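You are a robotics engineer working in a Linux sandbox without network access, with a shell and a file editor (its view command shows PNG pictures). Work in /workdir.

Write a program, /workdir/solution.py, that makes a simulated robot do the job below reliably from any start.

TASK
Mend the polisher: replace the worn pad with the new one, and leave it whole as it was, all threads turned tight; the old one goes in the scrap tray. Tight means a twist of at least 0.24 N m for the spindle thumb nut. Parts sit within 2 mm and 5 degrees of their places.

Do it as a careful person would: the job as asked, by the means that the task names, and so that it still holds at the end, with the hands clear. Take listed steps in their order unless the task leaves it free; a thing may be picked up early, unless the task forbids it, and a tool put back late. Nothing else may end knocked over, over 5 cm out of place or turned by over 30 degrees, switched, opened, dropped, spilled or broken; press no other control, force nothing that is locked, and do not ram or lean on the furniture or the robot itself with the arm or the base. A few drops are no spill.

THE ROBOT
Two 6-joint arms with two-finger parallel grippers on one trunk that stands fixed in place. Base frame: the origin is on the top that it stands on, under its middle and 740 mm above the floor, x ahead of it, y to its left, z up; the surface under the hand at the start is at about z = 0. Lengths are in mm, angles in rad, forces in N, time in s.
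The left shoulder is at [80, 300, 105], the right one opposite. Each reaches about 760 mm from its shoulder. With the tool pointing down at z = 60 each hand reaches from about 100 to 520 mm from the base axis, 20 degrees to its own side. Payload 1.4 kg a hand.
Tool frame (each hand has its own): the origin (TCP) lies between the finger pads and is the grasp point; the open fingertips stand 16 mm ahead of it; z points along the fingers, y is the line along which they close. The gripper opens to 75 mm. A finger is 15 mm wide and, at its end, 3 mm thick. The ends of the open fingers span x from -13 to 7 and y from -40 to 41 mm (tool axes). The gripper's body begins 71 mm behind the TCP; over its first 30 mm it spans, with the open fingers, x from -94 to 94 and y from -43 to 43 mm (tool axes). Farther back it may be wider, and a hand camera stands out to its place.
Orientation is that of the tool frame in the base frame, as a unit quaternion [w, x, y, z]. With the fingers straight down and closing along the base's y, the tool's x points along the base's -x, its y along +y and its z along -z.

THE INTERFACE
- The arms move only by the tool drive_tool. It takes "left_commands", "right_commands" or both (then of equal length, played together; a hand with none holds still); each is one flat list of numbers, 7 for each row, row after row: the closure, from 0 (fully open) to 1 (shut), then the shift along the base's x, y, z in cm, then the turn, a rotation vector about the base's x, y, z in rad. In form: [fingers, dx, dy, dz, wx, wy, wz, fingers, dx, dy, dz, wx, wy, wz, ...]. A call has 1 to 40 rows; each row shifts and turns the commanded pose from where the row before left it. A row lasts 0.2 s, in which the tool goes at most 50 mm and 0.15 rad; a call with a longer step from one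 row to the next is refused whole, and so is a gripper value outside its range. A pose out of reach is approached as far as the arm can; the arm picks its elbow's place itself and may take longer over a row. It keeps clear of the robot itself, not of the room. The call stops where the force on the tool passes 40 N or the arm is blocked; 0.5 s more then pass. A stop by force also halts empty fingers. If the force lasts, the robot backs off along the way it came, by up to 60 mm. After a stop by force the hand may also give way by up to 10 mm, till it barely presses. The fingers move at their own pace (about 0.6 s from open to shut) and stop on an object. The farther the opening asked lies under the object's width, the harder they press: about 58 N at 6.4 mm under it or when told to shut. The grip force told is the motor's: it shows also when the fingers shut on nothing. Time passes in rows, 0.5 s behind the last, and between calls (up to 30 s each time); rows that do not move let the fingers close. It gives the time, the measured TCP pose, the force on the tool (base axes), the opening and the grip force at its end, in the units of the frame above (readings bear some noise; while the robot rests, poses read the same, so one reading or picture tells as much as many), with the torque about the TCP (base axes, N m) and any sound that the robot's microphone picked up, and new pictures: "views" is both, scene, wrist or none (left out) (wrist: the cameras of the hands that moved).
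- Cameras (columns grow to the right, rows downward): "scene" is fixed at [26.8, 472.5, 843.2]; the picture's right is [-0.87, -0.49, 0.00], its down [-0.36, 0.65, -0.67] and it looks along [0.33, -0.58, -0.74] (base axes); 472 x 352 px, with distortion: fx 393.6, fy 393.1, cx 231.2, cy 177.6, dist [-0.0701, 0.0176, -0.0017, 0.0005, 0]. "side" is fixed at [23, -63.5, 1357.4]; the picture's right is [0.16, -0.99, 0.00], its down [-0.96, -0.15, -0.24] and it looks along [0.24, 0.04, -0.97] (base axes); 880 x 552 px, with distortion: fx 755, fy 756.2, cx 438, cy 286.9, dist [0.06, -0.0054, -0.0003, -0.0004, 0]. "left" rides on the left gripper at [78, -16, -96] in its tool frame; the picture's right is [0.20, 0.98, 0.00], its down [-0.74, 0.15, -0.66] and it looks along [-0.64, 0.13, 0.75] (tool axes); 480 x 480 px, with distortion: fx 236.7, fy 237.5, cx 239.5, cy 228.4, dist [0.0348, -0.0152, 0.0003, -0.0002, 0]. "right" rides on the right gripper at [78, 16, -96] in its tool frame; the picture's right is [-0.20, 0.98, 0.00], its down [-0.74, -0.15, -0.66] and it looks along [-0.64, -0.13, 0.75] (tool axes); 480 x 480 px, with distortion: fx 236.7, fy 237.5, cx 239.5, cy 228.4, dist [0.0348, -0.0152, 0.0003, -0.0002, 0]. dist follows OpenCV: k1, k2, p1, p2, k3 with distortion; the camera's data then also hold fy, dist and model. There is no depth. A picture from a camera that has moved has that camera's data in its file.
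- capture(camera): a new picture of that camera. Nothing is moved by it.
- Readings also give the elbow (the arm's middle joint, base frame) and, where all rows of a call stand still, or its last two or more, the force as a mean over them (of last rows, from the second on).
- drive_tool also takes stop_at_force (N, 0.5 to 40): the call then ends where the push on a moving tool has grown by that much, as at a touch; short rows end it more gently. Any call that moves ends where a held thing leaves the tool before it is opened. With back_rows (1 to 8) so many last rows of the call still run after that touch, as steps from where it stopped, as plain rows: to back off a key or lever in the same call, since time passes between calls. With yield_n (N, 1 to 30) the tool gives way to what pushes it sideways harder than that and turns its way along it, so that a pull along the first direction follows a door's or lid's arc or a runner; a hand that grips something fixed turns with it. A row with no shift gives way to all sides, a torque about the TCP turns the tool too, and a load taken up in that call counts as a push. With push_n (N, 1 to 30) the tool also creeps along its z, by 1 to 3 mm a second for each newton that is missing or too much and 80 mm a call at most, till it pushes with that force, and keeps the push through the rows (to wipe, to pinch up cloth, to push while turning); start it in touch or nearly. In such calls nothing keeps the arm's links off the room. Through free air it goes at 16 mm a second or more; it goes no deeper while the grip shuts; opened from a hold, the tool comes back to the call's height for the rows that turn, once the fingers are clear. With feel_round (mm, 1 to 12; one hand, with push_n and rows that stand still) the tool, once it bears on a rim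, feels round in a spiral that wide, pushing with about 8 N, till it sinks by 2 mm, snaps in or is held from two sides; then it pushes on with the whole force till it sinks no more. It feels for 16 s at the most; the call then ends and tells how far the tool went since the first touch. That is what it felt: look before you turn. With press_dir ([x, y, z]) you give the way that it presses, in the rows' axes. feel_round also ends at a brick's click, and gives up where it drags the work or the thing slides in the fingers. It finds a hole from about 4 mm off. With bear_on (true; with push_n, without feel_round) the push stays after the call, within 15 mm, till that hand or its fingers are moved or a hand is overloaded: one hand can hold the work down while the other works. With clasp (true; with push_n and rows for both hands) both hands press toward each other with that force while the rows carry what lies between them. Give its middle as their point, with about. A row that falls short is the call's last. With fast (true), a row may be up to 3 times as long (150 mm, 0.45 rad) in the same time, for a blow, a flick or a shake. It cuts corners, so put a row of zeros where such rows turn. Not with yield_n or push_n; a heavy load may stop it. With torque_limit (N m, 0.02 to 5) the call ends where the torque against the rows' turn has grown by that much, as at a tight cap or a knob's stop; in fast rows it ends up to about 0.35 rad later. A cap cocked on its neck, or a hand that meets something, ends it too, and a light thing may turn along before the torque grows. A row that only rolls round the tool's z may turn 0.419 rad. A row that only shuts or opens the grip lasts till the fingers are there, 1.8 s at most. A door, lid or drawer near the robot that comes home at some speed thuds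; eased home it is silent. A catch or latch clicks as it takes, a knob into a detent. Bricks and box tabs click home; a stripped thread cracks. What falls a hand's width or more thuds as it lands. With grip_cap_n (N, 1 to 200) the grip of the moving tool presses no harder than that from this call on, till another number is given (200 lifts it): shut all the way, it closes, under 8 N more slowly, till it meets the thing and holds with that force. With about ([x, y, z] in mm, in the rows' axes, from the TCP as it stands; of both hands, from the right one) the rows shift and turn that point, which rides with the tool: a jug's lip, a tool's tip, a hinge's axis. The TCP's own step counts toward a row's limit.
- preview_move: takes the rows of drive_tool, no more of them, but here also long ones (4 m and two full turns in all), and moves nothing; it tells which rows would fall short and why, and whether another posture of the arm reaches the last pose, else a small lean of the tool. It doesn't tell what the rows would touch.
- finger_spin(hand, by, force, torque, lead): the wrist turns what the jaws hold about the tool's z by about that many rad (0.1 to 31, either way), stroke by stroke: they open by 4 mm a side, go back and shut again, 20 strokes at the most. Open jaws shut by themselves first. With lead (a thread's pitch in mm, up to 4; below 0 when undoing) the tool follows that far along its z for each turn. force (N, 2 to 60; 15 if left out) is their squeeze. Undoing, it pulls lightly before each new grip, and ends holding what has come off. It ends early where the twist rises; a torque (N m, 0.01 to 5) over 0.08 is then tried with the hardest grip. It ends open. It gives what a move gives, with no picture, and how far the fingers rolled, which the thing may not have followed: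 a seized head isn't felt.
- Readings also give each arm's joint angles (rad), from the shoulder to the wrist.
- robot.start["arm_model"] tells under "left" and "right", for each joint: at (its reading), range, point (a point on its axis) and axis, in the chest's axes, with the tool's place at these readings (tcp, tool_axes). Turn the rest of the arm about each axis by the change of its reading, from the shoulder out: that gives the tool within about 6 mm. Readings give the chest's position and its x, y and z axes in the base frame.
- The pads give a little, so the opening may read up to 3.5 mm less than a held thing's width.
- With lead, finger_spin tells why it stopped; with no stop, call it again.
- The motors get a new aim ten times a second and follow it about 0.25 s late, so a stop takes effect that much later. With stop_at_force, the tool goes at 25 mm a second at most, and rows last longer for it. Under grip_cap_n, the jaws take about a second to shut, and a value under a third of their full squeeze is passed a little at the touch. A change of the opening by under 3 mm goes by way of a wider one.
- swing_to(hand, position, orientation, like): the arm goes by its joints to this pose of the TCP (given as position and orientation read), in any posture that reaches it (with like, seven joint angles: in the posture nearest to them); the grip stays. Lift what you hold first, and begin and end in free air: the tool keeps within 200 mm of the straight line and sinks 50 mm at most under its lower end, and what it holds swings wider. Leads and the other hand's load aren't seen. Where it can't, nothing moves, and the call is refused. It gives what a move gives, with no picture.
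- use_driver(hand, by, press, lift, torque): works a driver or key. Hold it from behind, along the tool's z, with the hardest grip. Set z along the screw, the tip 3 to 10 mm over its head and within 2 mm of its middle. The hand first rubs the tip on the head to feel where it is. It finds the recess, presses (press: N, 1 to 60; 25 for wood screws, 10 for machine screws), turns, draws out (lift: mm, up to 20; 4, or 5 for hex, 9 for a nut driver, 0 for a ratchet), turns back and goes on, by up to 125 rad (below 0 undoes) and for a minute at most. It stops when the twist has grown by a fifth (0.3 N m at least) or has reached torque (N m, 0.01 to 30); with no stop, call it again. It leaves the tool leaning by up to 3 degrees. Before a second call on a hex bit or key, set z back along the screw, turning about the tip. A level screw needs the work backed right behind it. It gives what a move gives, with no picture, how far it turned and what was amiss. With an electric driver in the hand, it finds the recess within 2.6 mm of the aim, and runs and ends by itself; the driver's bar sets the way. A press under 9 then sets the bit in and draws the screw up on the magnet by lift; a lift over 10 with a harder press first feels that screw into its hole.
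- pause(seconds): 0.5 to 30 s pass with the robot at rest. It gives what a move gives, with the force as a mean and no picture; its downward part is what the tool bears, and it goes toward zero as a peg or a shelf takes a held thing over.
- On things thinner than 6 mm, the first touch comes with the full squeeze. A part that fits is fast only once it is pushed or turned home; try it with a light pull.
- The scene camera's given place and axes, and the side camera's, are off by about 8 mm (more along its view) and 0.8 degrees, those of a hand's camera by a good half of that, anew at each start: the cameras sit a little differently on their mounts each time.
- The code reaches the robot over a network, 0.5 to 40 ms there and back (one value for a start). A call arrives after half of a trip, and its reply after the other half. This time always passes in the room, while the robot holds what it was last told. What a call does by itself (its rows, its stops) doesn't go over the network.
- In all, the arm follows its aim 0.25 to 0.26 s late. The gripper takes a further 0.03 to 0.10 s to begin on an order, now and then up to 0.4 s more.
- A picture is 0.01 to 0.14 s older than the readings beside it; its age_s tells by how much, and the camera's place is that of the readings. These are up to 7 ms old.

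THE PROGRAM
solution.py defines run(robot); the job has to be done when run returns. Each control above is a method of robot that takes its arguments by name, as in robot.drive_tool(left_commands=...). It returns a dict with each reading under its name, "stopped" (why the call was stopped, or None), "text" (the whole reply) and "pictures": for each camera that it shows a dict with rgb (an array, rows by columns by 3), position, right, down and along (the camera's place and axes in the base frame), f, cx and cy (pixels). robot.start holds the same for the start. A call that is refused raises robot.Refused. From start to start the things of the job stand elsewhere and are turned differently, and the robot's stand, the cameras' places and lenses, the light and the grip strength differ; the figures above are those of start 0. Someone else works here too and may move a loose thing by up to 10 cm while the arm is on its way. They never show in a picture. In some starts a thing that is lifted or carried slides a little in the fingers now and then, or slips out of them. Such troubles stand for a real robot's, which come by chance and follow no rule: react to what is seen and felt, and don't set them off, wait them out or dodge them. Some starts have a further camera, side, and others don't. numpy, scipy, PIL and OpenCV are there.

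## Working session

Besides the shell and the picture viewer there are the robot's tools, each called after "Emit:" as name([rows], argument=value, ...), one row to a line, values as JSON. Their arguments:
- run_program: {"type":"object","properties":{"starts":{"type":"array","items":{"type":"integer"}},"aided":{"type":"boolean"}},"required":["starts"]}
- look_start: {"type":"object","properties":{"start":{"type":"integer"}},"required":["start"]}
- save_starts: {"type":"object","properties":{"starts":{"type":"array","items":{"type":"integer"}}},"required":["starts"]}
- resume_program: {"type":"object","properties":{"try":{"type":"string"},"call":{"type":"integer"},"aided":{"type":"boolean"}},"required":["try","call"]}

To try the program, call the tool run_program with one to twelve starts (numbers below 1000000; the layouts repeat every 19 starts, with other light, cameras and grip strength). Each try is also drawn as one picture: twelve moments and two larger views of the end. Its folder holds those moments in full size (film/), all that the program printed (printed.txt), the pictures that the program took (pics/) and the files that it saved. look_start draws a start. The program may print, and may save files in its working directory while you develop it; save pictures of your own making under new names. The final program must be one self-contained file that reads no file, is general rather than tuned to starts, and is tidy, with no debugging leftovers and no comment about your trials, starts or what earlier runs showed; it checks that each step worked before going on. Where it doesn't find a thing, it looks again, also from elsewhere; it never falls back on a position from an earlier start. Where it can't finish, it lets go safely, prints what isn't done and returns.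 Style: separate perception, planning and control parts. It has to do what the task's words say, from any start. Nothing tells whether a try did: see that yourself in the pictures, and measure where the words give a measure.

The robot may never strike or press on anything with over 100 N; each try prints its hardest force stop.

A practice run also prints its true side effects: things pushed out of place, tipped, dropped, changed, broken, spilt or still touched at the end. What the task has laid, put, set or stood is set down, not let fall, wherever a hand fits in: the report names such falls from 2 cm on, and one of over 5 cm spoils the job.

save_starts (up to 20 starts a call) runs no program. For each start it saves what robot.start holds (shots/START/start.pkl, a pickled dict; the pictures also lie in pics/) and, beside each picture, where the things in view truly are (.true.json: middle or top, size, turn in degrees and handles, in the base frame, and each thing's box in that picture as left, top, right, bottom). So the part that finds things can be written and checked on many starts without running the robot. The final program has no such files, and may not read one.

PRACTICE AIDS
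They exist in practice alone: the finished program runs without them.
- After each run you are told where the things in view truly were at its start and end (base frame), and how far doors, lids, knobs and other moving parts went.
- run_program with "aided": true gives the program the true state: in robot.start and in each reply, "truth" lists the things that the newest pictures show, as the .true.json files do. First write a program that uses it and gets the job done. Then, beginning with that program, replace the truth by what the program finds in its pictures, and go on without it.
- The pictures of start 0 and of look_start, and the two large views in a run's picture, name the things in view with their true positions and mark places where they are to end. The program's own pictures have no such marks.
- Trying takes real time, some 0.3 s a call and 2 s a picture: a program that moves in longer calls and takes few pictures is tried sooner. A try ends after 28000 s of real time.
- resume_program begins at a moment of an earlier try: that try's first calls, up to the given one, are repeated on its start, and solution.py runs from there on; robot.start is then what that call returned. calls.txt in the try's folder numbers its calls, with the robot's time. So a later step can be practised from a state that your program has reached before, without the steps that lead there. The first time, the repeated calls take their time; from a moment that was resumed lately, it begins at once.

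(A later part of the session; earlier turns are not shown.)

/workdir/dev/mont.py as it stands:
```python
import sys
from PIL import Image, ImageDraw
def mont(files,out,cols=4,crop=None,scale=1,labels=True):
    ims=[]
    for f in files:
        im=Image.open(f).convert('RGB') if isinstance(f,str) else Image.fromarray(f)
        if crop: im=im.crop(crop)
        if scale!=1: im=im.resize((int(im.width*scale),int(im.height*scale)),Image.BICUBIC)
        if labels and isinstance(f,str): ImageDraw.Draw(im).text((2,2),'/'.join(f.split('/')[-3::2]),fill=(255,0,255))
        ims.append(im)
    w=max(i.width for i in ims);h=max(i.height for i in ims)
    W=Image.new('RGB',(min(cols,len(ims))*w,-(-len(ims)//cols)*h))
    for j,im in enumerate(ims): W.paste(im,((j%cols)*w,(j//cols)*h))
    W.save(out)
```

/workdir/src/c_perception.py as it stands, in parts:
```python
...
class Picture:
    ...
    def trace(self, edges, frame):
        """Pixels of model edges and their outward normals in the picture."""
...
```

Emit:
run_program(starts=[1,2,3,4,5,6,7,8,9,12,13,14], aided=true)

```text
start 1: the program ran to its end; ended at 466 s after 272 calls; force stops 0; side effects: none; picture: runs/012_start1/film.png
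truly, at the start (base frame, mm): spindle polisher middle [171.0, 17.0, 58.0], turned -91.0 degrees; new pad middle [143.0, -131.0, 21.0], turned -91.0 degrees; clamp flange middle [171.0, 17.0, 97.0], turned -91.0 degrees; spindle thumb nut middle [171.0, 17.0, 109.0], turned -91.0 degrees; worn pad middle [171.0, 17.0, 81.0], turned -91.0 degrees; scrap top [315.0, 160.0, 4.0], turned -90.0 degrees; red plug middle [230.0, -290.0, 7.0], turned 90.0 degrees; yellow plug middle [230.0, -355.0, 7.0], turned 90.0 degrees; scrap tray middle [315.0, 160.0, 15.0], turned -90.0 degrees; blue plug middle [230.0, -420.0, 7.0], turned 90.0 degrees; pad board middle [143.0, -131.0, 4.0], turned -91.0 degrees; polisher leaflet middle [497.0, -72.0, 303.0], turned -90.0 degrees; wiring chart middle [491.0, -520.0, 303.0], turned -90.0 degrees
truly, at the end (base frame, mm): spindle polisher middle [171.0, 17.0, 58.0], turned -91.0 degrees; new pad middle [171.0, 16.0, 80.0], turned -118.0 degrees; clamp flange middle [171.0, 17.0, 97.0], turned -90.0 degrees; spindle thumb nut middle [171.0, 17.0, 109.0], turned -108.0 degrees; worn pad middle [307.0, 159.0, 17.0], turned -28.0 degrees; scrap top [315.0, 160.0, 4.0], turned -90.0 degrees; yellow plug middle [230.0, -355.0, 7.0], turned 90.0 degrees; red plug middle [230.0, -290.0, 7.0], turned 90.0 degrees; blue plug middle [230.0, -420.0, 7.0], turned 90.0 degrees; scrap tray middle [315.0, 160.0, 15.0], turned -90.0 degrees; pad board middle [143.0, -131.0, 4.0], turned -91.0 degrees; wiring chart middle [491.0, -520.0, 303.0], turned -90.0 degrees; polisher leaflet middle [497.0, -72.0, 303.0], turned -90.0 degrees
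The polisher is mended.
cpu 20

start 2: the program ran to its end; ended at 577 s after 360 calls; force stops 0; side effects: none; picture: runs/012_start2/film.png
truly, at the start (base frame, mm): spindle polisher middle [310.0, -19.0, 58.0], turned -114.0 degrees; new pad middle [227.0, -144.0, 21.0], turned -114.0 degrees; clamp flange middle [310.0, -19.0, 97.0], turned -114.0 degrees; spindle thumb nut middle [310.0, -19.0, 109.0], turned -114.0 degrees; worn pad middle [310.0, -19.0, 81.0], turned -114.0 degrees; scrap top [315.0, 160.0, 4.0], turned -90.0 degrees; red plug middle [230.0, -290.0, 7.0], turned 90.0 degrees; scrap tray middle [315.0, 160.0, 15.0], turned -90.0 degrees; pad board middle [227.0, -144.0, 4.0], turned -114.0 degrees; yellow plug middle [230.0, -355.0, 7.0], turned 90.0 degrees; blue plug middle [230.0, -420.0, 7.0], turned 90.0 degrees; polisher leaflet middle [491.0, 31.0, 303.0], turned -90.0 degrees; wiring chart middle [491.0, -520.0, 303.0], turned -90.0 degrees
truly, at the end (base frame, mm): spindle polisher middle [310.0, -19.0, 58.0], turned -114.0 degrees; new pad middle [310.0, -20.0, 80.0], turned -50.0 degrees; clamp flange middle [310.0, -19.0, 97.0], turned -107.0 degrees; spindle thumb nut middle [310.0, -19.0, 109.0], turned -132.0 degrees; worn pad middle [298.0, 168.0, 17.0], turned -107.0 degrees; scrap top [315.0, 160.0, 4.0], turned -90.0 degrees; red plug middle [230.0, -290.0, 7.0], turned 90.0 degrees; yellow plug middle [230.0, -355.0, 7.0], turned 90.0 degrees; blue plug middle [230.0, -420.0, 7.0], turned 90.0 degrees; pad board middle [227.0, -144.0, 4.0], turned -114.0 degrees; scrap tray middle [315.0, 160.0, 15.0], turned -90.0 degrees; wiring chart middle [491.0, -520.0, 303.0], turned -90.0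 degrees; polisher leaflet middle [491.0, 31.0, 303.0], turned -90.0 degrees
The polisher is mended.
cpu 20

start 3: the program ran to its end; ended at 478 s after 286 calls; force stops 0; side effects: none; picture: runs/012_start3/film.png
truly, at the start (base frame, mm): spindle polisher middle [168.0, 0.0, 58.0], turned -98.0 degrees; new pad middle [238.0, -146.0, 21.0], turned -87.0 degrees; clamp flange middle [168.0, 0.0, 97.0], turned -98.0 degrees; spindle thumb nut middle [168.0, 0.0, 109.0], turned -98.0 degrees; worn pad middle [168.0, 0.0, 81.0], turned -98.0 degrees; scrap top [315.0, 160.0, 4.0], turned -90.0 degrees; red plug middle [230.0, -290.0, 7.0], turned 90.0 degrees; pad board middle [238.0, -146.0, 4.0], turned -87.0 degrees; yellow plug middle [230.0, -355.0, 7.0], turned 90.0 degrees; scrap tray middle [315.0, 160.0, 15.0], turned -90.0 degrees; blue plug middle [230.0, -420.0, 7.0], turned 90.0 degrees; polisher leaflet middle [493.0, -40.0, 303.0], turned -89.0 degrees; wiring chart middle [491.0, -520.0, 303.0], turned -90.0 degrees
truly, at the end (base frame, mm): spindle polisher middle [168.0, 0.0, 58.0], turned -98.0 degrees; new pad middle [168.0, 0.0, 80.0], turned -91.0 degrees; clamp flange middle [168.0, 1.0, 97.0], turned -97.0 degrees; spindle thumb nut middle [168.0, 0.0, 109.0], turned -134.0 degrees; worn pad middle [308.0, 150.0, 17.0], turned -22.0 degrees; scrap top [315.0, 160.0, 4.0], turned -90.0 degrees; red plug middle [230.0, -290.0, 7.0], turned 90.0 degrees; yellow plug middle [230.0, -355.0, 7.0], turned 90.0 degrees; blue plug middle [230.0, -420.0, 7.0], turned 90.0 degrees; scrap tray middle [315.0, 160.0, 15.0], turned -90.0 degrees; pad board middle [238.0, -146.0, 4.0], turned -87.0 degrees; wiring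 chart middle [491.0, -520.0, 303.0], turned -90.0 degrees; polisher leaflet middle [493.0, -40.0, 303.0], turned -89.0 degrees
The polisher is mended.
cpu 21

start 4: the program ran to its end; ended at 630 s after 400 calls; force stops 0; side effects: none; picture: runs/012_start4/film.png
truly, at the start (base frame, mm): spindle polisher middle [323.0, -98.0, 58.0], turned -84.0 degrees; new pad middle [216.0, -240.0, 21.0], turned -94.0 degrees; clamp flange middle [323.0, -98.0, 97.0], turned -84.0 degrees; spindle thumb nut middle [323.0, -98.0, 109.0], turned -84.0 degrees; worn pad middle [323.0, -98.0, 81.0], turned -84.0 degrees; scrap top [315.0, 110.0, 4.0], turned -90.0 degrees; yellow plug middle [230.0, -405.0, 7.0], turned 90.0 degrees; red plug middle [230.0, -340.0, 7.0], turned 90.0 degrees; blue plug middle [230.0, -470.0, 7.0], turned 90.0 degrees; pad board middle [216.0, -240.0, 4.0], turned -94.0 degrees; scrap tray middle [315.0, 110.0, 15.0], turned -90.0 degrees; wiring chart middle [491.0, -570.0, 303.0], turned -90.0 degrees; polisher leaflet middle [491.0, -78.0, 303.0], turned -91.0 degrees
truly, at the end (base frame, mm): spindle polisher middle [323.0, -98.0, 58.0], turned -84.0 degrees; new pad middle [323.0, -99.0, 80.0], turned -64.0 degrees; clamp flange middle [323.0, -98.0, 97.0], turned -71.0 degrees; spindle thumb nut middle [323.0, -98.0, 109.0], turned -156.0 degrees; worn pad middle [324.0, 113.0, 17.0], turned -61.0 degrees; scrap top [316.0, 110.0, 4.0], turned -90.0 degrees; red plug middle [230.0, -340.0, 7.0], turned 90.0 degrees; yellow plug middle [230.0, -405.0, 7.0], turned 90.0 degrees; pad board middle [216.0, -240.0, 4.0], turned -94.0 degrees; blue plug middle [230.0, -470.0, 7.0], turned 90.0 degrees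; scrap tray middle [316.0, 110.0, 15.0], turned -90.0 degrees; polisher leaflet middle [491.0, -78.0, 303.0], turned -91.0 degrees; wiring chart middle [491.0, -570.0, 303.0], turned -90.0 degrees
The polisher is mended.
cpu 21

start 5: the program ran to its end; ended at 520 s after 318 calls; force stops 0; side effects: none; picture: runs/012_start5/film.png
truly, at the start (base frame, mm): spindle polisher middle [284.0, -20.0, 58.0], turned -105.0 degrees; new pad middle [320.0, -208.0, 21.0], turned -93.0 degrees; clamp flange middle [284.0, -20.0, 97.0], turned -105.0 degrees; spindle thumb nut middle [284.0, -20.0, 109.0], turned -105.0 degrees; worn pad middle [284.0, -20.0, 81.0], turned -105.0 degrees; scrap top [415.0, 160.0, 4.0], turned -90.0 degrees; red plug middle [330.0, -290.0, 7.0], turned 90.0 degrees; yellow plug middle [330.0, -355.0, 7.0], turned 90.0 degrees; pad board middle [320.0, -208.0, 4.0], turned -93.0 degrees; scrap tray middle [415.0, 160.0, 15.0], turned -90.0 degrees; blue plug middle [330.0, -420.0, 7.0], turned 90.0 degrees; wiring chart middle [591.0, -520.0, 303.0], turned -90.0 degrees; polisher leaflet middle [596.0, -71.0, 303.0], turned -88.0 degrees
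truly, at the end (base frame, mm): spindle polisher middle [284.0, -20.0, 58.0], turned -105.0 degrees; new pad middle [283.0, -20.0, 80.0], turned -40.0 degrees; clamp flange middle [284.0, -20.0, 97.0], turned -85.0 degrees; spindle thumb nut middle [284.0, -20.0, 109.0], turned 171.0 degrees; worn pad middle [397.0, 163.0, 17.0], turned -48.0 degrees; scrap top [415.0, 160.0, 4.0], turned -90.0 degrees; yellow plug middle [330.0, -355.0, 7.0], turned 90.0 degrees; red plug middle [330.0, -290.0, 7.0], turned 90.0 degrees; blue plug middle [330.0, -420.0, 7.0], turned 90.0 degrees; pad board middle [320.0, -208.0, 4.0], turned -93.0 degrees; scrap tray middle [415.0, 160.0, 15.0], turned -90.0 degrees; wiring chart middle [591.0, -520.0, 303.0], turned -90.0 degrees; polisher leaflet middle [596.0, -71.0, 303.0], turned -88.0 degrees
Trying again: the clamp flange slipped out of the fingers.
Trying again: the clamp flange slipped out of the fingers.
Trying again: the right arm was stopped: stopped in row 2 (right hand): the held thing left the tool; the commanded pose is now the measured one.
The polisher is mended.
cpu 24

start 6: the program ran to its end; ended at 456 s after 270 calls; force stops 0; side effects: none; picture: runs/012_start6/film.png
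truly, at the start (base frame, mm): spindle polisher middle [255.0, -23.0, 58.0], turned -94.0 degrees; new pad middle [219.0, -169.0, 21.0], turned -94.0 degrees; clamp flange middle [255.0, -23.0, 97.0], turned -94.0 degrees; spindle thumb nut middle [255.0, -23.0, 109.0], turned -94.0 degrees; worn pad middle [255.0, -23.0, 81.0], turned -94.0 degrees; scrap top [365.0, 160.0, 4.0], turned -90.0 degrees; red plug middle [280.0, -290.0, 7.0], turned 90.0 degrees; yellow plug middle [280.0, -355.0, 7.0], turned 90.0 degrees; blue plug middle [280.0, -420.0, 7.0], turned 90.0 degrees; scrap tray middle [365.0, 160.0, 15.0], turned -90.0 degrees; pad board middle [219.0, -169.0, 4.0], turned -94.0 degrees; wiring chart middle [541.0, -520.0, 303.0], turned -90.0 degrees; polisher leaflet middle [545.0, -71.0, 303.0], turned -92.0 degrees
truly, at the end (base frame, mm): spindle polisher middle [255.0, -23.0, 58.0], turned -94.0 degrees; new pad middle [255.0, -24.0, 80.0], turned -113.0 degrees; clamp flange middle [255.0, -23.0, 97.0], turned -36.0 degrees; spindle thumb nut middle [255.0, -23.0, 109.0], turned -92.0 degrees; worn pad middle [345.0, 162.0, 17.0], turned -38.0 degrees; scrap top [365.0, 160.0, 4.0], turned -90.0 degrees; red plug middle [280.0, -290.0, 7.0], turned 90.0 degrees; yellow plug middle [280.0, -355.0, 7.0], turned 90.0 degrees; blue plug middle [280.0, -420.0, 7.0], turned 90.0 degrees; pad board middle [219.0, -169.0, 4.0], turned -94.0 degrees; scrap tray middle [365.0, 160.0, 15.0], turned -90.0 degrees; wiring chart middle [541.0, -520.0, 303.0], turned -90.0 degrees; polisher leaflet middle [545.0, -71.0, 303.0], turned -92.0 degrees
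The polisher is mended.
cpu 19

start 7: the program ran to its end; ended at 484 s after 283 calls; force stops 0; side effects: none; picture: runs/012_start7/film.png
truly, at the start (base frame, mm): spindle polisher middle [284.0, -147.0, 58.0], turned -95.0 degrees; new pad middle [247.0, -292.0, 21.0], turned -95.0 degrees; clamp flange middle [284.0, -147.0, 97.0], turned -95.0 degrees; spindle thumb nut middle [284.0, -147.0, 109.0], turned -95.0 degrees; worn pad middle [284.0, -147.0, 81.0], turned -95.0 degrees; scrap top [365.0, 60.0, 4.0], turned -90.0 degrees; pad board middle [247.0, -292.0, 4.0], turned -95.0 degrees; red plug middle [280.0, -390.0, 7.0], turned 90.0 degrees; yellow plug middle [280.0, -455.0, 7.0], turned 90.0 degrees; blue plug middle [280.0, -520.0, 7.0], turned 90.0 degrees; scrap tray middle [365.0, 60.0, 15.0], turned -90.0 degrees; polisher leaflet middle [540.0, -138.0, 303.0], turned -91.0 degrees; wiring chart middle [541.0, -620.0, 303.0], turned -90.0 degrees
truly, at the end (base frame, mm): spindle polisher middle [284.0, -147.0, 58.0], turned -95.0 degrees; new pad middle [284.0, -147.0, 80.0], turned -28.0 degrees; clamp flange middle [284.0, -147.0, 97.0], turned 162.0 degrees; spindle thumb nut middle [284.0, -147.0, 109.0], turned -58.0 degrees; worn pad middle [361.0, 47.0, 17.0], turned -37.0 degrees; scrap top [365.0, 60.0, 4.0], turned -90.0 degrees; pad board middle [247.0, -292.0, 4.0], turned -95.0 degrees; red plug middle [280.0, -390.0, 7.0], turned 90.0 degrees; yellow plug middle [280.0, -455.0, 7.0], turned 90.0 degrees; blue plug middle [280.0, -520.0, 7.0], turned 90.0 degrees; scrap tray middle [365.0, 60.0, 15.0], turned -90.0 degrees; polisher leaflet middle [540.0, -138.0, 303.0], turned -91.0 degrees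; wiring chart middle [541.0, -620.0, 303.0], turned -90.0 degrees
Trying again: the clamp flange slipped out of the fingers.
Trying again: the fingers didn't close on the thumb nut.
The polisher is mended.
cpu 21

start 8: the program ran to its end; ended at 438 s after 260 calls; force stops 0; side effects: none; picture: runs/012_start8/film.png
truly, at the start (base frame, mm): spindle polisher middle [175.0, -99.0, 58.0], turned -84.0 degrees; new pad middle [255.0, -223.0, 21.0], turned -73.0 degrees; clamp flange middle [175.0, -99.0, 97.0], turned -84.0 degrees; spindle thumb nut middle [175.0, -99.0, 109.0], turned -84.0 degrees; worn pad middle [175.0, -99.0, 81.0], turned -84.0 degrees; scrap top [315.0, 60.0, 4.0], turned -90.0 degrees; pad board middle [255.0, -223.0, 4.0], turned -73.0 degrees; red plug middle [230.0, -390.0, 7.0], turned 90.0 degrees; yellow plug middle [230.0, -455.0, 7.0], turned 90.0 degrees; polisher leaflet middle [501.0, -159.0, 303.0], turned -89.0 degrees; blue plug middle [230.0, -520.0, 7.0], turned 90.0 degrees; scrap tray middle [315.0, 60.0, 15.0], turned -90.0 degrees; wiring chart middle [491.0, -620.0, 303.0], turned -90.0 degrees
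truly, at the end (base frame, mm): spindle polisher middle [175.0, -99.0, 58.0], turned -84.0 degrees; new pad middle [175.0, -99.0, 80.0], turned -124.0 degrees; clamp flange middle [175.0, -99.0, 97.0], turned 115.0 degrees; spindle thumb nut middle [175.0, -99.0, 109.0], turned -110.0 degrees; worn pad middle [301.0, 64.0, 17.0], turned -7.0 degrees; scrap top [315.0, 60.0, 4.0], turned -90.0 degrees; red plug middle [230.0, -390.0, 7.0], turned 90.0 degrees; pad board middle [255.0, -223.0, 4.0], turned -73.0 degrees; yellow plug middle [230.0, -455.0, 7.0], turned 90.0 degrees; blue plug middle [230.0, -520.0, 7.0], turned 90.0 degrees; polisher leaflet middle [501.0, -159.0, 303.0], turned -89.0 degrees; scrap tray middle [315.0, 60.0, 15.0], turned -90.0 degrees; wiring chart middle [491.0, -620.0, 303.0], turned -90.0 degrees
The polisher is mended.
cpu 19

start 9: the program ran to its end; ended at 496 s after 294 calls; force stops 0; side effects: none; picture: runs/012_start9/film.png
truly, at the start (base frame, mm): spindle polisher middle [230.0, -5.0, 58.0], turned -88.0 degrees; new pad middle [315.0, -152.0, 21.0], turned -83.0 degrees; clamp flange middle [230.0, -5.0, 97.0], turned -88.0 degrees; spindle thumb nut middle [230.0, -5.0, 109.0], turned -88.0 degrees; worn pad middle [230.0, -5.0, 81.0], turned -88.0 degrees; scrap top [415.0, 160.0, 4.0], turned -90.0 degrees; red plug middle [330.0, -290.0, 7.0], turned 90.0 degrees; yellow plug middle [330.0, -355.0, 7.0], turned 90.0 degrees; scrap tray middle [415.0, 160.0, 15.0], turned -90.0 degrees; blue plug middle [330.0, -420.0, 7.0], turned 90.0 degrees; pad board middle [315.0, -152.0, 4.0], turned -83.0 degrees; wiring chart middle [591.0, -520.0, 303.0], turned -90.0 degrees; polisher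 leaflet middle [593.0, -44.0, 303.0], turned -91.0 degrees
truly, at the end (base frame, mm): spindle polisher middle [230.0, -5.0, 58.0], turned -88.0 degrees; new pad middle [229.0, -5.0, 80.0], turned -65.0 degrees; clamp flange middle [229.0, -5.0, 97.0], turned -86.0 degrees; spindle thumb nut middle [230.0, -5.0, 109.0], turned -102.0 degrees; worn pad middle [401.0, 154.0, 17.0], turned -27.0 degrees; scrap top [416.0, 160.0, 4.0], turned -90.0 degrees; red plug middle [330.0, -290.0, 7.0], turned 90.0 degrees; yellow plug middle [330.0, -355.0, 7.0], turned 90.0 degrees; blue plug middle [330.0, -420.0, 7.0], turned 90.0 degrees; pad board middle [315.0, -152.0, 4.0], turned -83.0 degrees; scrap tray middle [416.0, 160.0, 15.0], turned -90.0 degrees; wiring chart middle [591.0, -520.0, 303.0], turned -90.0 degrees
The polisher is mended.
cpu 20

start 12: the program ran to its end; ended at 458 s after 268 calls; force stops 0; side effects: none; picture: runs/012_start12/film.png
truly, at the start (base frame, mm): spindle polisher middle [195.0, -29.0, 58.0], turned -72.0 degrees; new pad middle [321.0, -137.0, 21.0], turned -72.0 degrees; clamp flange middle [195.0, -29.0, 97.0], turned -72.0 degrees; spindle thumb nut middle [195.0, -29.0, 109.0], turned -72.0 degrees; worn pad middle [195.0, -29.0, 81.0], turned -72.0 degrees; scrap top [471.0, -35.0, 4.0], turned -8.0 degrees; red plug middle [380.0, -340.0, 7.0], turned 90.0 degrees; yellow plug middle [380.0, -405.0, 7.0], turned 90.0 degrees; blue plug middle [380.0, -470.0, 7.0], turned 90.0 degrees; pad board middle [321.0, -137.0, 4.0], turned -72.0 degrees; scrap tray middle [471.0, -35.0, 15.0], turned -8.0 degrees; polisher leaflet middle [644.0, -81.0, 303.0], turned -91.0 degrees; wiring chart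 middle [641.0, -570.0, 303.0], turned -90.0 degrees
truly, at the end (base frame, mm): spindle polisher middle [195.0, -29.0, 58.0], turned -72.0 degrees; new pad middle [195.0, -29.0, 80.0], turned -41.0 degrees; clamp flange middle [195.0, -29.0, 97.0], turned -72.0 degrees; spindle thumb nut middle [195.0, -29.0, 109.0], turned -86.0 degrees; worn pad middle [466.0, -23.0, 17.0], turned -136.0 degrees; scrap top [471.0, -35.0, 4.0], turned -7.0 degrees; red plug middle [380.0, -340.0, 7.0], turned 90.0 degrees; yellow plug middle [380.0, -405.0, 7.0], turned 90.0 degrees; pad board middle [321.0, -137.0, 4.0], turned -72.0 degrees; blue plug middle [380.0, -470.0, 7.0], turned 90.0 degrees; scrap tray middle [471.0, -35.0, 15.0], turned -7.0 degrees
The polisher is mended.
cpu 21

start 13: the program ran to its end; ended at 518 s after 322 calls; force stops 0; side effects: none; picture: runs/012_start13/film.png
truly, at the start (base frame, mm): spindle polisher middle [319.0, 43.0, 58.0], turned -118.0 degrees; new pad middle [229.0, -77.0, 21.0], turned -118.0 degrees; clamp flange middle [319.0, 43.0, 97.0], turned -118.0 degrees; spindle thumb nut middle [319.0, 43.0, 109.0], turned -118.0 degrees; worn pad middle [319.0, 43.0, 81.0], turned -118.0 degrees; scrap top [365.0, 210.0, 4.0], turned -90.0 degrees; yellow plug middle [280.0, -305.0, 7.0], turned 90.0 degrees; red plug middle [280.0, -240.0, 7.0], turned 90.0 degrees; blue plug middle [280.0, -370.0, 7.0], turned 90.0 degrees; scrap tray middle [365.0, 210.0, 15.0], turned -90.0 degrees; pad board middle [229.0, -77.0, 4.0], turned -118.0 degrees; wiring chart middle [541.0, -470.0, 303.0], turned -90.0 degrees; polisher leaflet middle [549.0, 3.0, 303.0], turned -91.0 degrees
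truly, at the end (base frame, mm): spindle polisher middle [320.0, 43.0, 58.0], turned -118.0 degrees; new pad middle [320.0, 43.0, 80.0], turned -132.0 degrees; clamp flange middle [319.0, 43.0, 97.0], turned -117.0 degrees; spindle thumb nut middle [320.0, 43.0, 109.0], turned 170.0 degrees; worn pad middle [344.0, 213.0, 17.0], turned -78.0 degrees; scrap top [365.0, 210.0, 4.0], turned -90.0 degrees; yellow plug middle [280.0, -305.0, 7.0], turned 90.0 degrees; blue plug middle [280.0, -370.0, 7.0], turned 90.0 degrees; red plug middle [280.0, -240.0, 7.0], turned 90.0 degrees; scrap tray middle [365.0, 210.0, 15.0], turned -90.0 degrees; pad board middle [229.0, -77.0, 4.0], turned -118.0 degrees; wiring chart middle [541.0, -470.0, 303.0], turned -90.0 degrees
The polisher is mended.
cpu 19

start 14: the program ran to its end; ended at 506 s after 301 calls; force stops 0; side effects: none; picture: runs/012_start14/film.png
truly, at the start (base frame, mm): spindle polisher middle [177.0, -16.0, 58.0], turned -116.0 degrees; new pad middle [216.0, -189.0, 21.0], turned -98.0 degrees; clamp flange middle [177.0, -16.0, 97.0], turned -116.0 degrees; spindle thumb nut middle [177.0, -16.0, 109.0], turned -116.0 degrees; worn pad middle [177.0, -16.0, 81.0], turned -116.0 degrees; scrap top [315.0, 160.0, 4.0], turned -90.0 degrees; red plug middle [230.0, -290.0, 7.0], turned 90.0 degrees; pad board middle [216.0, -189.0, 4.0], turned -98.0 degrees; yellow plug middle [230.0, -355.0, 7.0], turned 90.0 degrees; scrap tray middle [315.0, 160.0, 15.0], turned -90.0 degrees; blue plug middle [230.0, -420.0, 7.0], turned 90.0 degrees; polisher leaflet middle [500.0, -44.0, 303.0], turned -90.0 degrees; wiring chart middle [491.0, -520.0, 303.0], turned -90.0 degrees
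truly, at the end (base frame, mm): spindle polisher middle [177.0, -16.0, 58.0], turned -116.0 degrees; new pad middle [178.0, -16.0, 80.0], turned -134.0 degrees; clamp flange middle [178.0, -16.0, 97.0], turned -166.0 degrees; spindle thumb nut middle [177.0, -16.0, 109.0], turned -124.0 degrees; worn pad middle [296.0, 166.0, 17.0], turned -50.0 degrees; scrap top [315.0, 160.0, 4.0], turned -90.0 degrees; red plug middle [230.0, -290.0, 7.0], turned 90.0 degrees; yellow plug middle [230.0, -355.0, 7.0], turned 90.0 degrees; blue plug middle [230.0, -420.0, 7.0], turned 90.0 degrees; pad board middle [216.0, -189.0, 4.0], turned -98.0 degrees; scrap tray middle [315.0, 160.0, 15.0], turned -90.0 degrees; wiring chart middle [491.0, -520.0, 303.0], turned -90.0 degrees; polisher leaflet middle [500.0, -44.0, 303.0], turned -90.0 degrees
Trying again: the clamp flange slipped out of the fingers.
Trying again: the clamp flange slipped out of the fingers.
The polisher is mended.
cpu 22
```

```bash
cd /workdir; cp -r src /tmp/src_012; for s in 1 2 3 4 5 6 7 8 9 12 13 14; do echo "-- $s: $(grep -c '^== pick' runs/012_start$s/trace.txt) picks; tighten: $(grep '^   tighten' runs/012_start$s/trace.txt | sed 's/.*-> //' | tr '\n' ' ') $(grep 'on_spindle' runs/012_start$s/trace.txt | tail -1)"; grep -B9 '^   tighten' runs/012_start$s/trace.txt | tail -10 | grep -o 'Mz=[-0-9.]*\|nut [-0-9./]*' | tr '\n' ' '; echo; done
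```

```text
-- 1: 5 picks; tighten: 0.58      on_spindle thumb nut  -> True share 0.74 z 101.8
Mz=0.22 nut 109.0/-91.0 Mz=0.29 nut 109.0/-93.0 Mz=0.29 nut 109.0/-96.0 Mz=0.43 nut 109.0/-98.0 Mz=0.56 nut 109.0/-101.0 Mz=0.62 nut 109.0/-103.0 Mz=0.49 Mz=0.61 nut 109.0/-108.0 Mz=0.58 
-- 2: 6 picks; tighten: 0.62      on_spindle thumb nut  -> True share 0.58 z 102.3
nut 55 Mz=0.27 nut 109.0/-117.0 Mz=0.29 nut 109.0/-120.0 Mz=0.45 nut 109.0/-123.0 Mz=0.39 nut 109.0/-125.0 Mz=0.48 nut 109.0/-127.0 Mz=0.53 nut 109.0/-130.0 Mz=0.74 nut 109.0/-132.0 Mz=0.62 
-- 3: 5 picks; tighten: 0.57      on_spindle thumb nut  -> True share 0.64 z 101.6
Mz=0.23 nut 109.0/-116.0 Mz=0.3 nut 109.0/-118.0 Mz=0.32 nut 109.0/-121.0 Mz=0.44 nut 109.0/-123.0 Mz=0.47 nut 109.0/-126.0 Mz=0.51 nut 109.0/-128.0 Mz=0.56 nut 109.0/-131.0 Mz=0.7 nut 109.0/-133.0 Mz=0.57 
-- 4: 5 picks; tighten: 0.41  0.64      on_spindle thumb nut  -> True share 0.71 z 103.0
Mz=-0.07 nut 55 Mz=0.22 nut 109.0/-156.0 Mz=0.5 nut 109.0/-156.0 Mz=0.45 nut 109.0/-156.0 Mz=0.51 nut 109.0/-156.0 Mz=0.69 nut 109.0/-156.0 Mz=0.64 
-- 5: 8 picks; tighten: 0.69      on_spindle thumb nut  -> True share 0.44 z 102.0
Mz=0.38 nut 109.0/-176.0 Mz=0.48 nut 109.0/-179.0 Mz=0.47 nut 109.0/179.0 Mz=0.48 nut 109.0/177.0 Mz=0.5 nut 109.0/176.0 Mz=0.52 nut 109.0/176.0 Mz=0.5 nut 109.0/173.0 Mz=0.69 nut 109.0/172.0 Mz=0.73 
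-- 6: 5 picks; tighten: 0.57      on_spindle thumb nut  -> True share 0.45 z 102.0
Mz=0.19 nut 109.0/-75.0 Mz=0.3 nut 109.0/-77.0 Mz=0.44 nut 109.0/-80.0 Mz=0.39 nut 109.0/-82.0 Mz=0.41 nut 109.0/-85.0 Mz=0.37 nut 109.0/-87.0 Mz=0.52 nut 109.0/-89.0 Mz=0.68 nut 109.0/-91.0 Mz=0.57 
-- 7: 6 picks; tighten: 0.57      on_spindle thumb nut  -> True share 0.36 z 102.1
Mz=0.08 nut 55 Mz=0.37 nut 109.0/-46.0 Mz=0.4 nut 109.0/-49.0 Mz=0.43 nut 109.0/-51.0 Mz=0.5 nut 109.0/-53.0 Mz=0.55 nut 109.0/-55.0 Mz=0.58 nut 109.0/-58.0 Mz=0.57 
-- 8: 5 picks; tighten: 0.72      on_spindle thumb nut  -> True share 0.41 z 102.0
nut 55 Mz=0.27 nut 109.0/-95.0 Mz=0.34 nut 109.0/-98.0 Mz=0.46 nut 109.0/-100.0 Mz=0.46 nut 109.0/-102.0 Mz=0.57 nut 109.0/-105.0 Mz=0.51 Mz=0.72 nut 109.0/-109.0 Mz=0.72 
-- 9: 5 picks; tighten: 0.57      on_spindle thumb nut  -> True share 0.70 z 101.8
nut 55 Mz=0.18 nut 109.0/-88.0 Mz=0.31 nut 109.0/-91.0 Mz=0.36 nut 109.0/-93.0 Mz=0.45 nut 109.0/-95.0 Mz=0.43 nut 109.0/-98.0 Mz=0.51 nut 109.0/-100.0 Mz=0.59 nut 109.0/-102.0 Mz=0.57 
-- 12: 5 picks; tighten: 0.65      on_spindle thumb nut  -> True share 0.70 z 101.3
Mz=-0.13 nut 55 Mz=0.35 nut 109.0/-79.0 Mz=0.4 nut 109.0/-79.0 Mz=0.57 nut 109.0/-81.0 Mz=0.54 Mz=0.69 nut 109.0/-86.0 Mz=0.65 
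-- 13: 5 picks; tighten: 0.62      on_spindle thumb nut  -> True share 0.52 z 102.2
Mz=0.36 nut 109.0/-179.0 Mz=0.44 nut 109.0/178.0 Mz=0.43 nut 109.0/176.0 Mz=0.66 nut 109.0/174.0 Mz=0.55 Mz=0.58 nut 109.0/170.0 Mz=0.53 Mz=0.66 nut 109.0/170.0 Mz=0.62 
-- 14: 6 picks; tighten: 0.61      on_spindle thumb nut  -> True share 0.42 z 101.9
Mz=-0.09 nut 55 Mz=0.31 nut 109.0/-112.0 Mz=0.42 nut 109.0/-114.0 Mz=0.37 nut 109.0/-117.0 Mz=0.58 nut 109.0/-119.0 Mz=0.52 Mz=0.69 nut 109.0/-124.0 Mz=0.61 
```

```bash
cd /workdir; for s in 5 7 14; do echo "-------- $s"; grep -B7 -A7 '^!!' runs/012_start$s/trace.txt | sed "s/{'camera': //; s/('w pad'[^)]*), //" | cut -c1-210; done
```

```text
-------- 5
      #184 t=293.2 r n=5 c=0.23 d=[ -0.7   1.5 -14.5] w=0.00 p=[195.2, -138.9, 19.5] F=[1.8, 2.9, 0.9] Mz=-0.06 W=57.7 
   settle [ 193.3 -139.1   20.7] -> None miss [ 0.7 -0.3 -0.7 -0.  -0.1 -0.1]
      #185 t=294.3 r n=3 c=0.23 d=[-0.  -0.  -6.5] w=-0.00 p=[195.6, -139.0, 18.0] F=[-0.9, 1.1, 9.0] Mz=-0.02 W=57.7 
   press_down 6.55 -> 5.03 low 1.3
      #186 t=296.2 r n=1 c=1.00 d=[0. 0. 0.] w=0.00 p=[195.9, -138.4, 18.0] F=[-0.2, 0.4, 7.1] Mz=0.04 W=34.3 
   shut_on clamp flange -> True low 1.3
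      #187 t=298.4 r n=2 c=1.00 d=[ 0.1  0.1 17.9] w=0.00 p=[194.5, -140.3, 28.9] F=[-0.1, 1.3, -0.4] Mz=-0.03 W=0.0 stopped in row 2 (right hand): the held thing left the tool; the commanded pose is now the me
!! pull Mishap('the right arm was stopped: stopped in row 2 (right hand): the held thing left the tool; the commanded pose is now the measured one')
== recover 
      #188 t=299.5 r n=1 c=0.30 d=[0. 0. 0.] w=0.00 p=[194.7, -140.5, 28.9] F=[-0.2, -0.1, 0.2] Mz=0.0 W=52.8 
      #189 t=301.0 r n=5 c=0.30 d=[  0.5   0.7 114.4] w=0.00 p=[195.3, -141.0, 142.6] F=[-0.5, -0.7, -1.0] Mz=-0.03 W=52.8 
== pick clamp flange
   pick clamp flange [ 193.8 -138.5    1.3]  inf -> <right c0.5 tilt0.10 0.9> 
      #190 t=302.1 r n=1 c=0.23 d=[0. 0. 0.] w=0.00 p=[195.2, -140.5, 143.2] F=[-1.0, -0.8, -2.1] Mz=0.0 W=57.7 
      #191 t=303.1 r n=2 c=0.23 d=[1.3 2.  2. ] w=-0.00 p=[196.4, -139.1, 144.8] F=[2.7, 3.1, 2.1] Mz=-0.06 W=57.7 
-------- 7
      #177 t=283.7 r n=5 c=0.30 d=[-0.9 -1.1 -0.6] w=0.00 p=[153.6, -152.0, 21.9] F=[-0.8, 0.0, -0.5] Mz=-0.06 W=52.5 
   settle [ 149.6 -138.1   21.9] -> None miss [ 0.3  0.2  0.  -0.2  0.   0.2]
      #178 t=284.9 r n=3 c=0.30 d=[-0.  -0.1 -7.5] w=-0.00 p=[153.0, -152.8, 18.5] F=[-0.5, 0.1, 4.5] Mz=-0.02 W=52.5 
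   press_down 7.45 -> 4.05 low -0.2
      #179 t=287.4 r n=1 c=1.00 d=[0. 0. 0.] w=0.00 p=[152.5, -151.9, 18.5] F=[-0.9, -0.1, 4.6] Mz=-0.04 W=0.0 
      #180 t=288.5 r n=1 c=0.30 d=[0. 0. 0.] w=0.00 p=[131.3, -153.0, 21.2] F=[-5.7, 2.1, 8.3] Mz=-0.03 W=51.4 
   shut_on thumb nut -> False low 2.8
!! pick Mishap("the fingers didn't close on the thumb nut")
== recover 
      #181 t=289.5 r n=1 c=0.18 d=[0. 0. 0.] w=0.00 p=[128.2, -152.7, 22.1] F=[-6.3, 1.2, 10.8] Mz=-0.01 W=60.7 
      #182 t=291.0 r n=5 c=0.18 d=[  0.6   1.2 131.2] w=0.00 p=[151.3, -153.0, 142.8] F=[-2.8, -4.1, -3.9] Mz=0.01 W=61.4 
== find thumb nut
      #183 t=292.4 r n=3 c=0.18 d=[ 2.7 -1.6 33.8] w=0.09 p=[155.3, -153.5, 177.4] F=[2.9, 1.4, 3.0] Mz=0.05 W=61.4  nut 7.0/-55.0
      #184 capture 'right'} [('lange', [284.0, -147.0, 98.0], 0), ('b nut', [190.0, -110.0, 7.0], 0), ('n pad', [361.0, 47.0, 17.0], 0)]
   observe  right  -> True share 1.00 moved [-0.1  0.8  0.4  0.2 -0.   0.1] pol [ 293.1 -140. ]
-------- 14
```

```bash
cd /workdir; cat > dev/tr.sh <<'E'
#!/bin/bash
# tr.sh run pattern before after
grep -B${3:-5} -A${4:-8} -- "$2" /workdir/runs/$1/trace.txt | sed "s/{'camera': //; s/^ *//; s/\.0,/,/g; s/\.0\]/]/g; s/stopped in row/STOP/; s/; the commanded pose is now the measured one//; s/ F=\[[^]]*, / Fz=/; s/'//g" | cut -c1-${5:-190}
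E
chmod +x dev/tr.sh; dev/tr.sh 012_start5 'left the tool' 3 9 | head -50; echo; dev/tr.sh 012_start14 'left the tool' 2 7;  dev/tr.sh 012_start7 'left the tool' 2 7
```

```text
shut_on clamp flange -> True low 0.9
#159 t=262.4 r n=2 c=1.00 d=[ 0.   0.1 16.7] w=0.00 p=[199.1, -138.7, 28.5] Fz=-1.4] Mz=-0.04 W=36.0 
pull -> True 
#160 t=263.6 r n=5 c=1.00 d=[  0.3   0.4 112.8] w=0.00 p=[199.7, -137.5, 52.4] Fz=-0.8] Mz=-0.03 W=0.0 STOP 3 (right hand): the held thing left the tool
== recover 
#161 t=264.7 r n=1 c=0.30 d=[0. 0. 0.] w=0.00 p=[199.4, -137.1, 52.4] Fz=0.3] Mz=-0.01 W=52.1 
#162 t=266.0 r n=4 c=0.30 d=[ 0.3  0.3 91.7] w=0.00 p=[199.1, -138.4, 143.7] Fz=-3] Mz=0.07 W=52.1 
== find clamp flange
#163 t=267.2 r n=3 c=0.30 d=[-2.9 -3.2 34.1] w=-0.01 p=[196.7, -140.4, 179.2] Fz=1.5] Mz=0.03 W=52.1 
#164 capture right} [(w pad, [284, -20, 81], 0), (lange, [193, -143, 5], 0), (b nut, [150, 9, 7], 0), (n pad, [397, 163, 17], 0)]
observe  right  -> True share 1.00 moved [-0.7 -0.9 -0.1 -0.1  0.   0. ] pol [286.5 -16. ]
on_spindle clamp flange  -> False share 1.00 z 0.0
sight clamp flange  [260.   0.   0.] 480 -> 0.93 [ 195.7 -139.5   -0.6] 
--
shut_on clamp flange -> True low 1.0
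#174 t=279.7 r n=2 c=1.00 d=[ 0.1  0.1 17.5] w=-0.00 p=[197.2, -140.5, 28.1] Fz=-2.3] Mz=0.02 W=34.6 
pull -> True 
#175 t=282.1 r n=5 c=1.00 d=[  0.5   0.6 112.6] w=-0.00 p=[198.7, -140.2, 141.5] Fz=0.5] Mz=-0.06 W=3.1 STOP 5 (right hand): the held thing left the tool
== recover 
#176 t=283.2 r n=1 c=0.30 d=[0. 0. 0.] w=0.00 p=[198.7, -140.1, 141.5] Fz=0] Mz=0.01 W=52.8 
== find clamp flange
#177 t=285.3 r n=7 c=0.30 d=[-0.1 -4.5 35.8] w=0.69 p=[199.2, -144.6, 176] Fz=0] Mz=-0.05 W=52.8  nut 7.0/-142.0
#178 capture right} [(w pad, [284, -20, 81], 0), (lange, [191, -143, 5], 0), (b nut, [150, 9, 7], 0), (n pad, [397, 163, 17], 0)]
observe  right  -> True share 1.00 moved [-0.1 -1.2  0.1 -0.2  0.  -0.1] pol [287.  -15.6]
on_spindle clamp flange  -> False share 1.00 z 0.0
sight clamp flange  [260.   0.   0.] 480 -> 0.86 [ 192.1 -139.6   -0.6] 
== pick clamp flange
--
press_down 6.55 -> 5.03 low 1.3
#186 t=296.2 r n=1 c=1.00 d=[0. 0. 0.] w=0.00 p=[195.9, -138.4, 18] Fz=7.1] Mz=0.04 W=34.3 
shut_on clamp flange -> True low 1.3
#187 t=298.4 r n=2 c=1.00 d=[ 0.1  0.1 17.9] w=0.00 p=[194.5, -140.3, 28.9] Fz=-0.4] Mz=-0.03 W=0.0 STOP 2 (right hand): the held thing left the tool
!! pull Mishap(the right arm was stopped: STOP 2 (right hand): the held thing left the tool)
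== recover 
#188 t=299.5 r n=1 c=0.30 d=[0. 0. 0.] w=0.00 p=[194.7, -140.5, 28.9] Fz=0.2] Mz=0.0 W=52.8 
#189 t=301.0 r n=5 c=0.30 d=[  0.5   0.7 114.4] w=0.00 p=[195.3, -141, 142.6] Fz=-1] Mz=-0.03 W=52.8 
== pick clamp flange
pick clamp flange [ 193.8 -138.5    1.3]  inf -> <right c0.5 tilt0.10 0.9> 
#190 t=302.1 r n=1 c=0.23 d=[0. 0. 0.] w=0.00 p=[195.2, -140.5, 143.2] Fz=-2.1] Mz=0.0 W=57.7 
#191 t=303.1 r n=2 c=0.23 d=[1.3 2.  2. ] w=-0.00 p=[196.4, -139.1, 144.8] Fz=2.1] Mz=-0.06 W=57.7 
#192 capture right} [(w pad, [284, -20, 81], 0), (lange, [189, -146, 5], 0), (b nut, [150, 9, 7], 0), (n pad, [397, 163, 17], 0)]
observe  right  -> True share 1.00 moved [-0.6  0.   0.   0.   0.   0.1] pol [287.  -15.6]

pull -> True 
#97 t=180.4 l n=2 c=1.00 d=[-0.1  0.1 21. ] w=-0.00 p=[179.6, -18.7, 145.4] Fz=-3] Mz=-0.04 W=34.2 
#98 t=182.9 l n=7 c=1.00 d=[ 17.1 137.6   3.1] w=0.70 p=[196.6, 116.6, 148.9] Fz=-4.1] Mz=-0.02 W=1.1 STOP 7 (left hand): the held thing left the tool nut 7.0/176.0
== recover 
#99 t=184.0 l n=1 c=0.30 d=[0. 0. 0.] w=0.00 p=[198.2, 116, 149.2] Fz=1.2] Mz=0.02 W=52.4 
== find clamp flange
#100 t=185.6 l n=5 c=0.30 d=[-4.1  4.  31.6] w=-0.41 p=[194, 120, 180.2] Fz=1] Mz=0.04 W=52.4  nut 7.0/176.0
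#101 capture left} [(w pad, [216, -189, 21], 0), (lange, [203, 121, 5], 0), (b nut, [79, -121, 7], 0), (n pad, [177, -17, 81], 0)]
observe  left  -> True share 1.00 moved [ 0.6  1.5  3.3 -0.4 -0.5  0.2] pol [178.5 -23.8]
on_spindle clamp flange  -> False share 1.00 z 0.0
--
#160 t=266.3 l n=2 c=1.00 d=[ 0. -0. 18.] w=0.00 p=[200.3, 121.3, 27.4] Fz=-1.3] Mz=-0.04 W=34.2 
pull -> True 
#161 t=268.7 l n=5 c=1.00 d=[  0.2  -0.2 114.1] w=-0.00 p=[202.8, 119.8, 142.2] Fz=1] Mz=-0.09 W=0.8 STOP 5 (left hand): the held thing left the tool
== recover 
#162 t=269.8 l n=1 c=0.30 d=[0. 0. 0.] w=0.00 p=[203.2, 120.2, 142.2] Fz=0.4] Mz=-0.01 W=52.8 
== find clamp flange
#163 t=272.6 l n=11 c=0.30 d=[-1.3  3.1 36.1] w=-1.20 p=[202.2, 123.4, 177.5] Fz=2] Mz=0.07 W=52.8  nut 7.0/176.0
#164 capture left} [(w pad, [178, -16, 81], 0), (lange, [202, 119, 5], 0), (b nut, [79, -121, 7], 0), (n pad, [296, 166, 17], 0)]
observe  left  -> True share 1.00 moved [-1.7  1.7  0.6  0.1  0.2  0.1] pol [178.7 -20.4]
on_spindle clamp flange  -> False share 1.00 z 0.0
pull -> True 
#98 t=175.2 r n=2 c=1.00 d=[ 0.2  0.2 21. ] w=-0.00 p=[289.4, -156.6, 141.2] Fz=-2.7] Mz=-0.02 W=34.8 
#99 t=177.3 r n=6 c=1.00 d=[-117.9   95.2    3.6] w=0.57 p=[174.3, -61.8, 146.7] Fz=0.8] Mz=0.04 W=0.0 STOP 6 (right hand): the held thing left the tool nut 7.0/-54.0
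== recover 
#100 t=178.5 r n=1 c=0.30 d=[0. 0. 0.] w=0.00 p=[175.2, -62.1, 146.6] Fz=1.2] Mz=0.01 W=52.5 
== find clamp flange
#101 t=179.7 r n=3 c=0.30 d=[-2.2 -2.6 28.1] w=-0.00 p=[171.8, -65.1, 174.7] Fz=0.5] Mz=-0.05 W=52.5 
#102 capture right} [(w pad, [247, -292, 21], 0), (lange, [229, -86, 56], 0), (b nut, [142, -141, 7], 0), (n pad, [284, -147, 81], 0)]
observe  right  -> True share 0.90 moved [ 0.1 -0.2 -0.6 -0.2  0.   0.1] pol [ 293.8 -139.4]
on_spindle clamp flange  -> False share 0.90 z 0.0
```

```bash
cd /workdir; dev/tr.sh 012_start7 '#179 ' 16 16; cat dev/pics.py
```

```text
#170 t=274.0 r n=1 c=0.30 d=[0. 0. 0.] w=0.00 p=[289.2, -156.3, 140.2] Fz=-0.3] Mz=-0.03 W=52.5 
#171 t=276.8 r n=11 c=0.30 d=[-137.3    3.     8.5] w=1.27 p=[152.5, -153.5, 150.4] Fz=0.6] Mz=0.03 W=52.5  nut 7.0/-54.0
#172 capture right} [(w pad, [284, -147, 81], 0), (lange, [284, -147, 98], 0), (b nut, [142, -141, 7], 0), (n pad, [361, 47, 17], 0)]
observe  right  -> True share 1.00 moved [-1.1 -0.3 -0.1 -0.1  0.3 -0. ] pol [ 293.2 -139.9]
sight thumb nut  [ 147.2 -138.8    0.8] 125 -> 0.92 [ 149.5 -137.3   -0.3] 
#173 t=278.9 r n=7 c=0.30 d=[   1.7    0.7 -108.7] w=0.00 p=[154, -153.6, 42.9] Fz=1] Mz=-0.04 W=52.5 
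settle [ 149.6 -138.1   41.9] -> None miss [-0.3  0.6 -1.3  0.1  0.  -0.3]
#174 capture right} [(w pad, [284, -147, 81], 0), (lange, [284, -147, 98], 0), (b nut, [190, -110, 7], 0), (n pad, [361, 47, 17], 0)]
observe  right  -> True share 1.00 moved [-0.  -1.6 -0.6 -0.4  0.1 -0. ] pol [ 293. -140.]
sight thumb nut  [ 149.5 -137.3   -0.3] 60 -> 0.00 None 
#175 t=280.6 r n=5 c=0.30 d=[  0.1   2.1 -20.8] w=-0.00 p=[154.2, -150.7, 20.8] Fz=0.7] Mz=0.0 W=52.5 
#176 t=282.2 r n=5 c=0.30 d=[-0.2 -1.   1.2] w=-0.00 p=[154.9, -150.7, 22.6] Fz=0] Mz=-0.01 W=52.5 
#177 t=283.7 r n=5 c=0.30 d=[-0.9 -1.1 -0.6] w=0.00 p=[153.6, -152, 21.9] Fz=-0.5] Mz=-0.06 W=52.5 
settle [ 149.6 -138.1   21.9] -> None miss [ 0.3  0.2  0.  -0.2  0.   0.2]
#178 t=284.9 r n=3 c=0.30 d=[-0.  -0.1 -7.5] w=-0.00 p=[153, -152.8, 18.5] Fz=4.5] Mz=-0.02 W=52.5 
press_down 7.45 -> 4.05 low -0.2
#179 t=287.4 r n=1 c=1.00 d=[0. 0. 0.] w=0.00 p=[152.5, -151.9, 18.5] Fz=4.6] Mz=-0.04 W=0.0 
#180 t=288.5 r n=1 c=0.30 d=[0. 0. 0.] w=0.00 p=[131.3, -153, 21.2] Fz=8.3] Mz=-0.03 W=51.4 
shut_on thumb nut -> False low 2.8
!! pick Mishap("the fingers didnt close on the thumb nut")
== recover 
#181 t=289.5 r n=1 c=0.18 d=[0. 0. 0.] w=0.00 p=[128.2, -152.7, 22.1] Fz=10.8] Mz=-0.01 W=60.7 
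#182 t=291.0 r n=5 c=0.18 d=[  0.6   1.2 131.2] w=0.00 p=[151.3, -153, 142.8] Fz=-3.9] Mz=0.01 W=61.4 
== find thumb nut
#183 t=292.4 r n=3 c=0.18 d=[ 2.7 -1.6 33.8] w=0.09 p=[155.3, -153.5, 177.4] Fz=3] Mz=0.05 W=61.4  nut 7.0/-55.0
#184 capture right} [(w pad, [284, -147, 81], 0), (lange, [284, -147, 98], 0), (b nut, [190, -110, 7], 0), (n pad, [361, 47, 17], 0)]
observe  right  -> True share 1.00 moved [-0.1  0.8  0.4  0.2 -0.   0.1] pol [ 293.1 -140. ]
on_spindle thumb nut  -> False share 1.00 z 0.0
sight thumb nut  [260.   0.   0.] 480 -> 0.87 [ 197.3 -104.7   -1.1] 
== pick thumb nut
pick thumb nut [ 197.3 -104.7   -1.1]  inf -> <right c2.4 tilt0.60 0.2> 
#185 t=294.6 r n=1 c=0.30 d=[0. 0. 0.] w=0.00 p=[155.2, -154, 177.8] Fz=0.6] Mz=0.01 W=52.9 
#186 t=298.0 r n=14 c=0.30 d=[ 38.5  33.  -31.9] w=-1.56 p=[194.1, -120.1, 148.3] Fz=-0.8] Mz=0.01 W=52.9  nut 7.0/-55.0
"""pics.py out cols run:idx,idx ... -> montage of logged captures"""
import sys,pickle; sys.path.insert(0,'/workdir/dev')
from mont import mont
ims=[]
for a in sys.argv[3:]:
    r,ix=a.split(':'); L=pickle.load(open(f'/workdir/runs/{r}/log.pkl','rb'))
    for i in ix.split(','):
        n,k,o=L[int(i)]; ims.append(o['pictures'][k['camera']]['rgb'])
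mont(ims,'/tmp/m.png',cols=int(sys.argv[1]),scale=float(sys.argv[2]))
```

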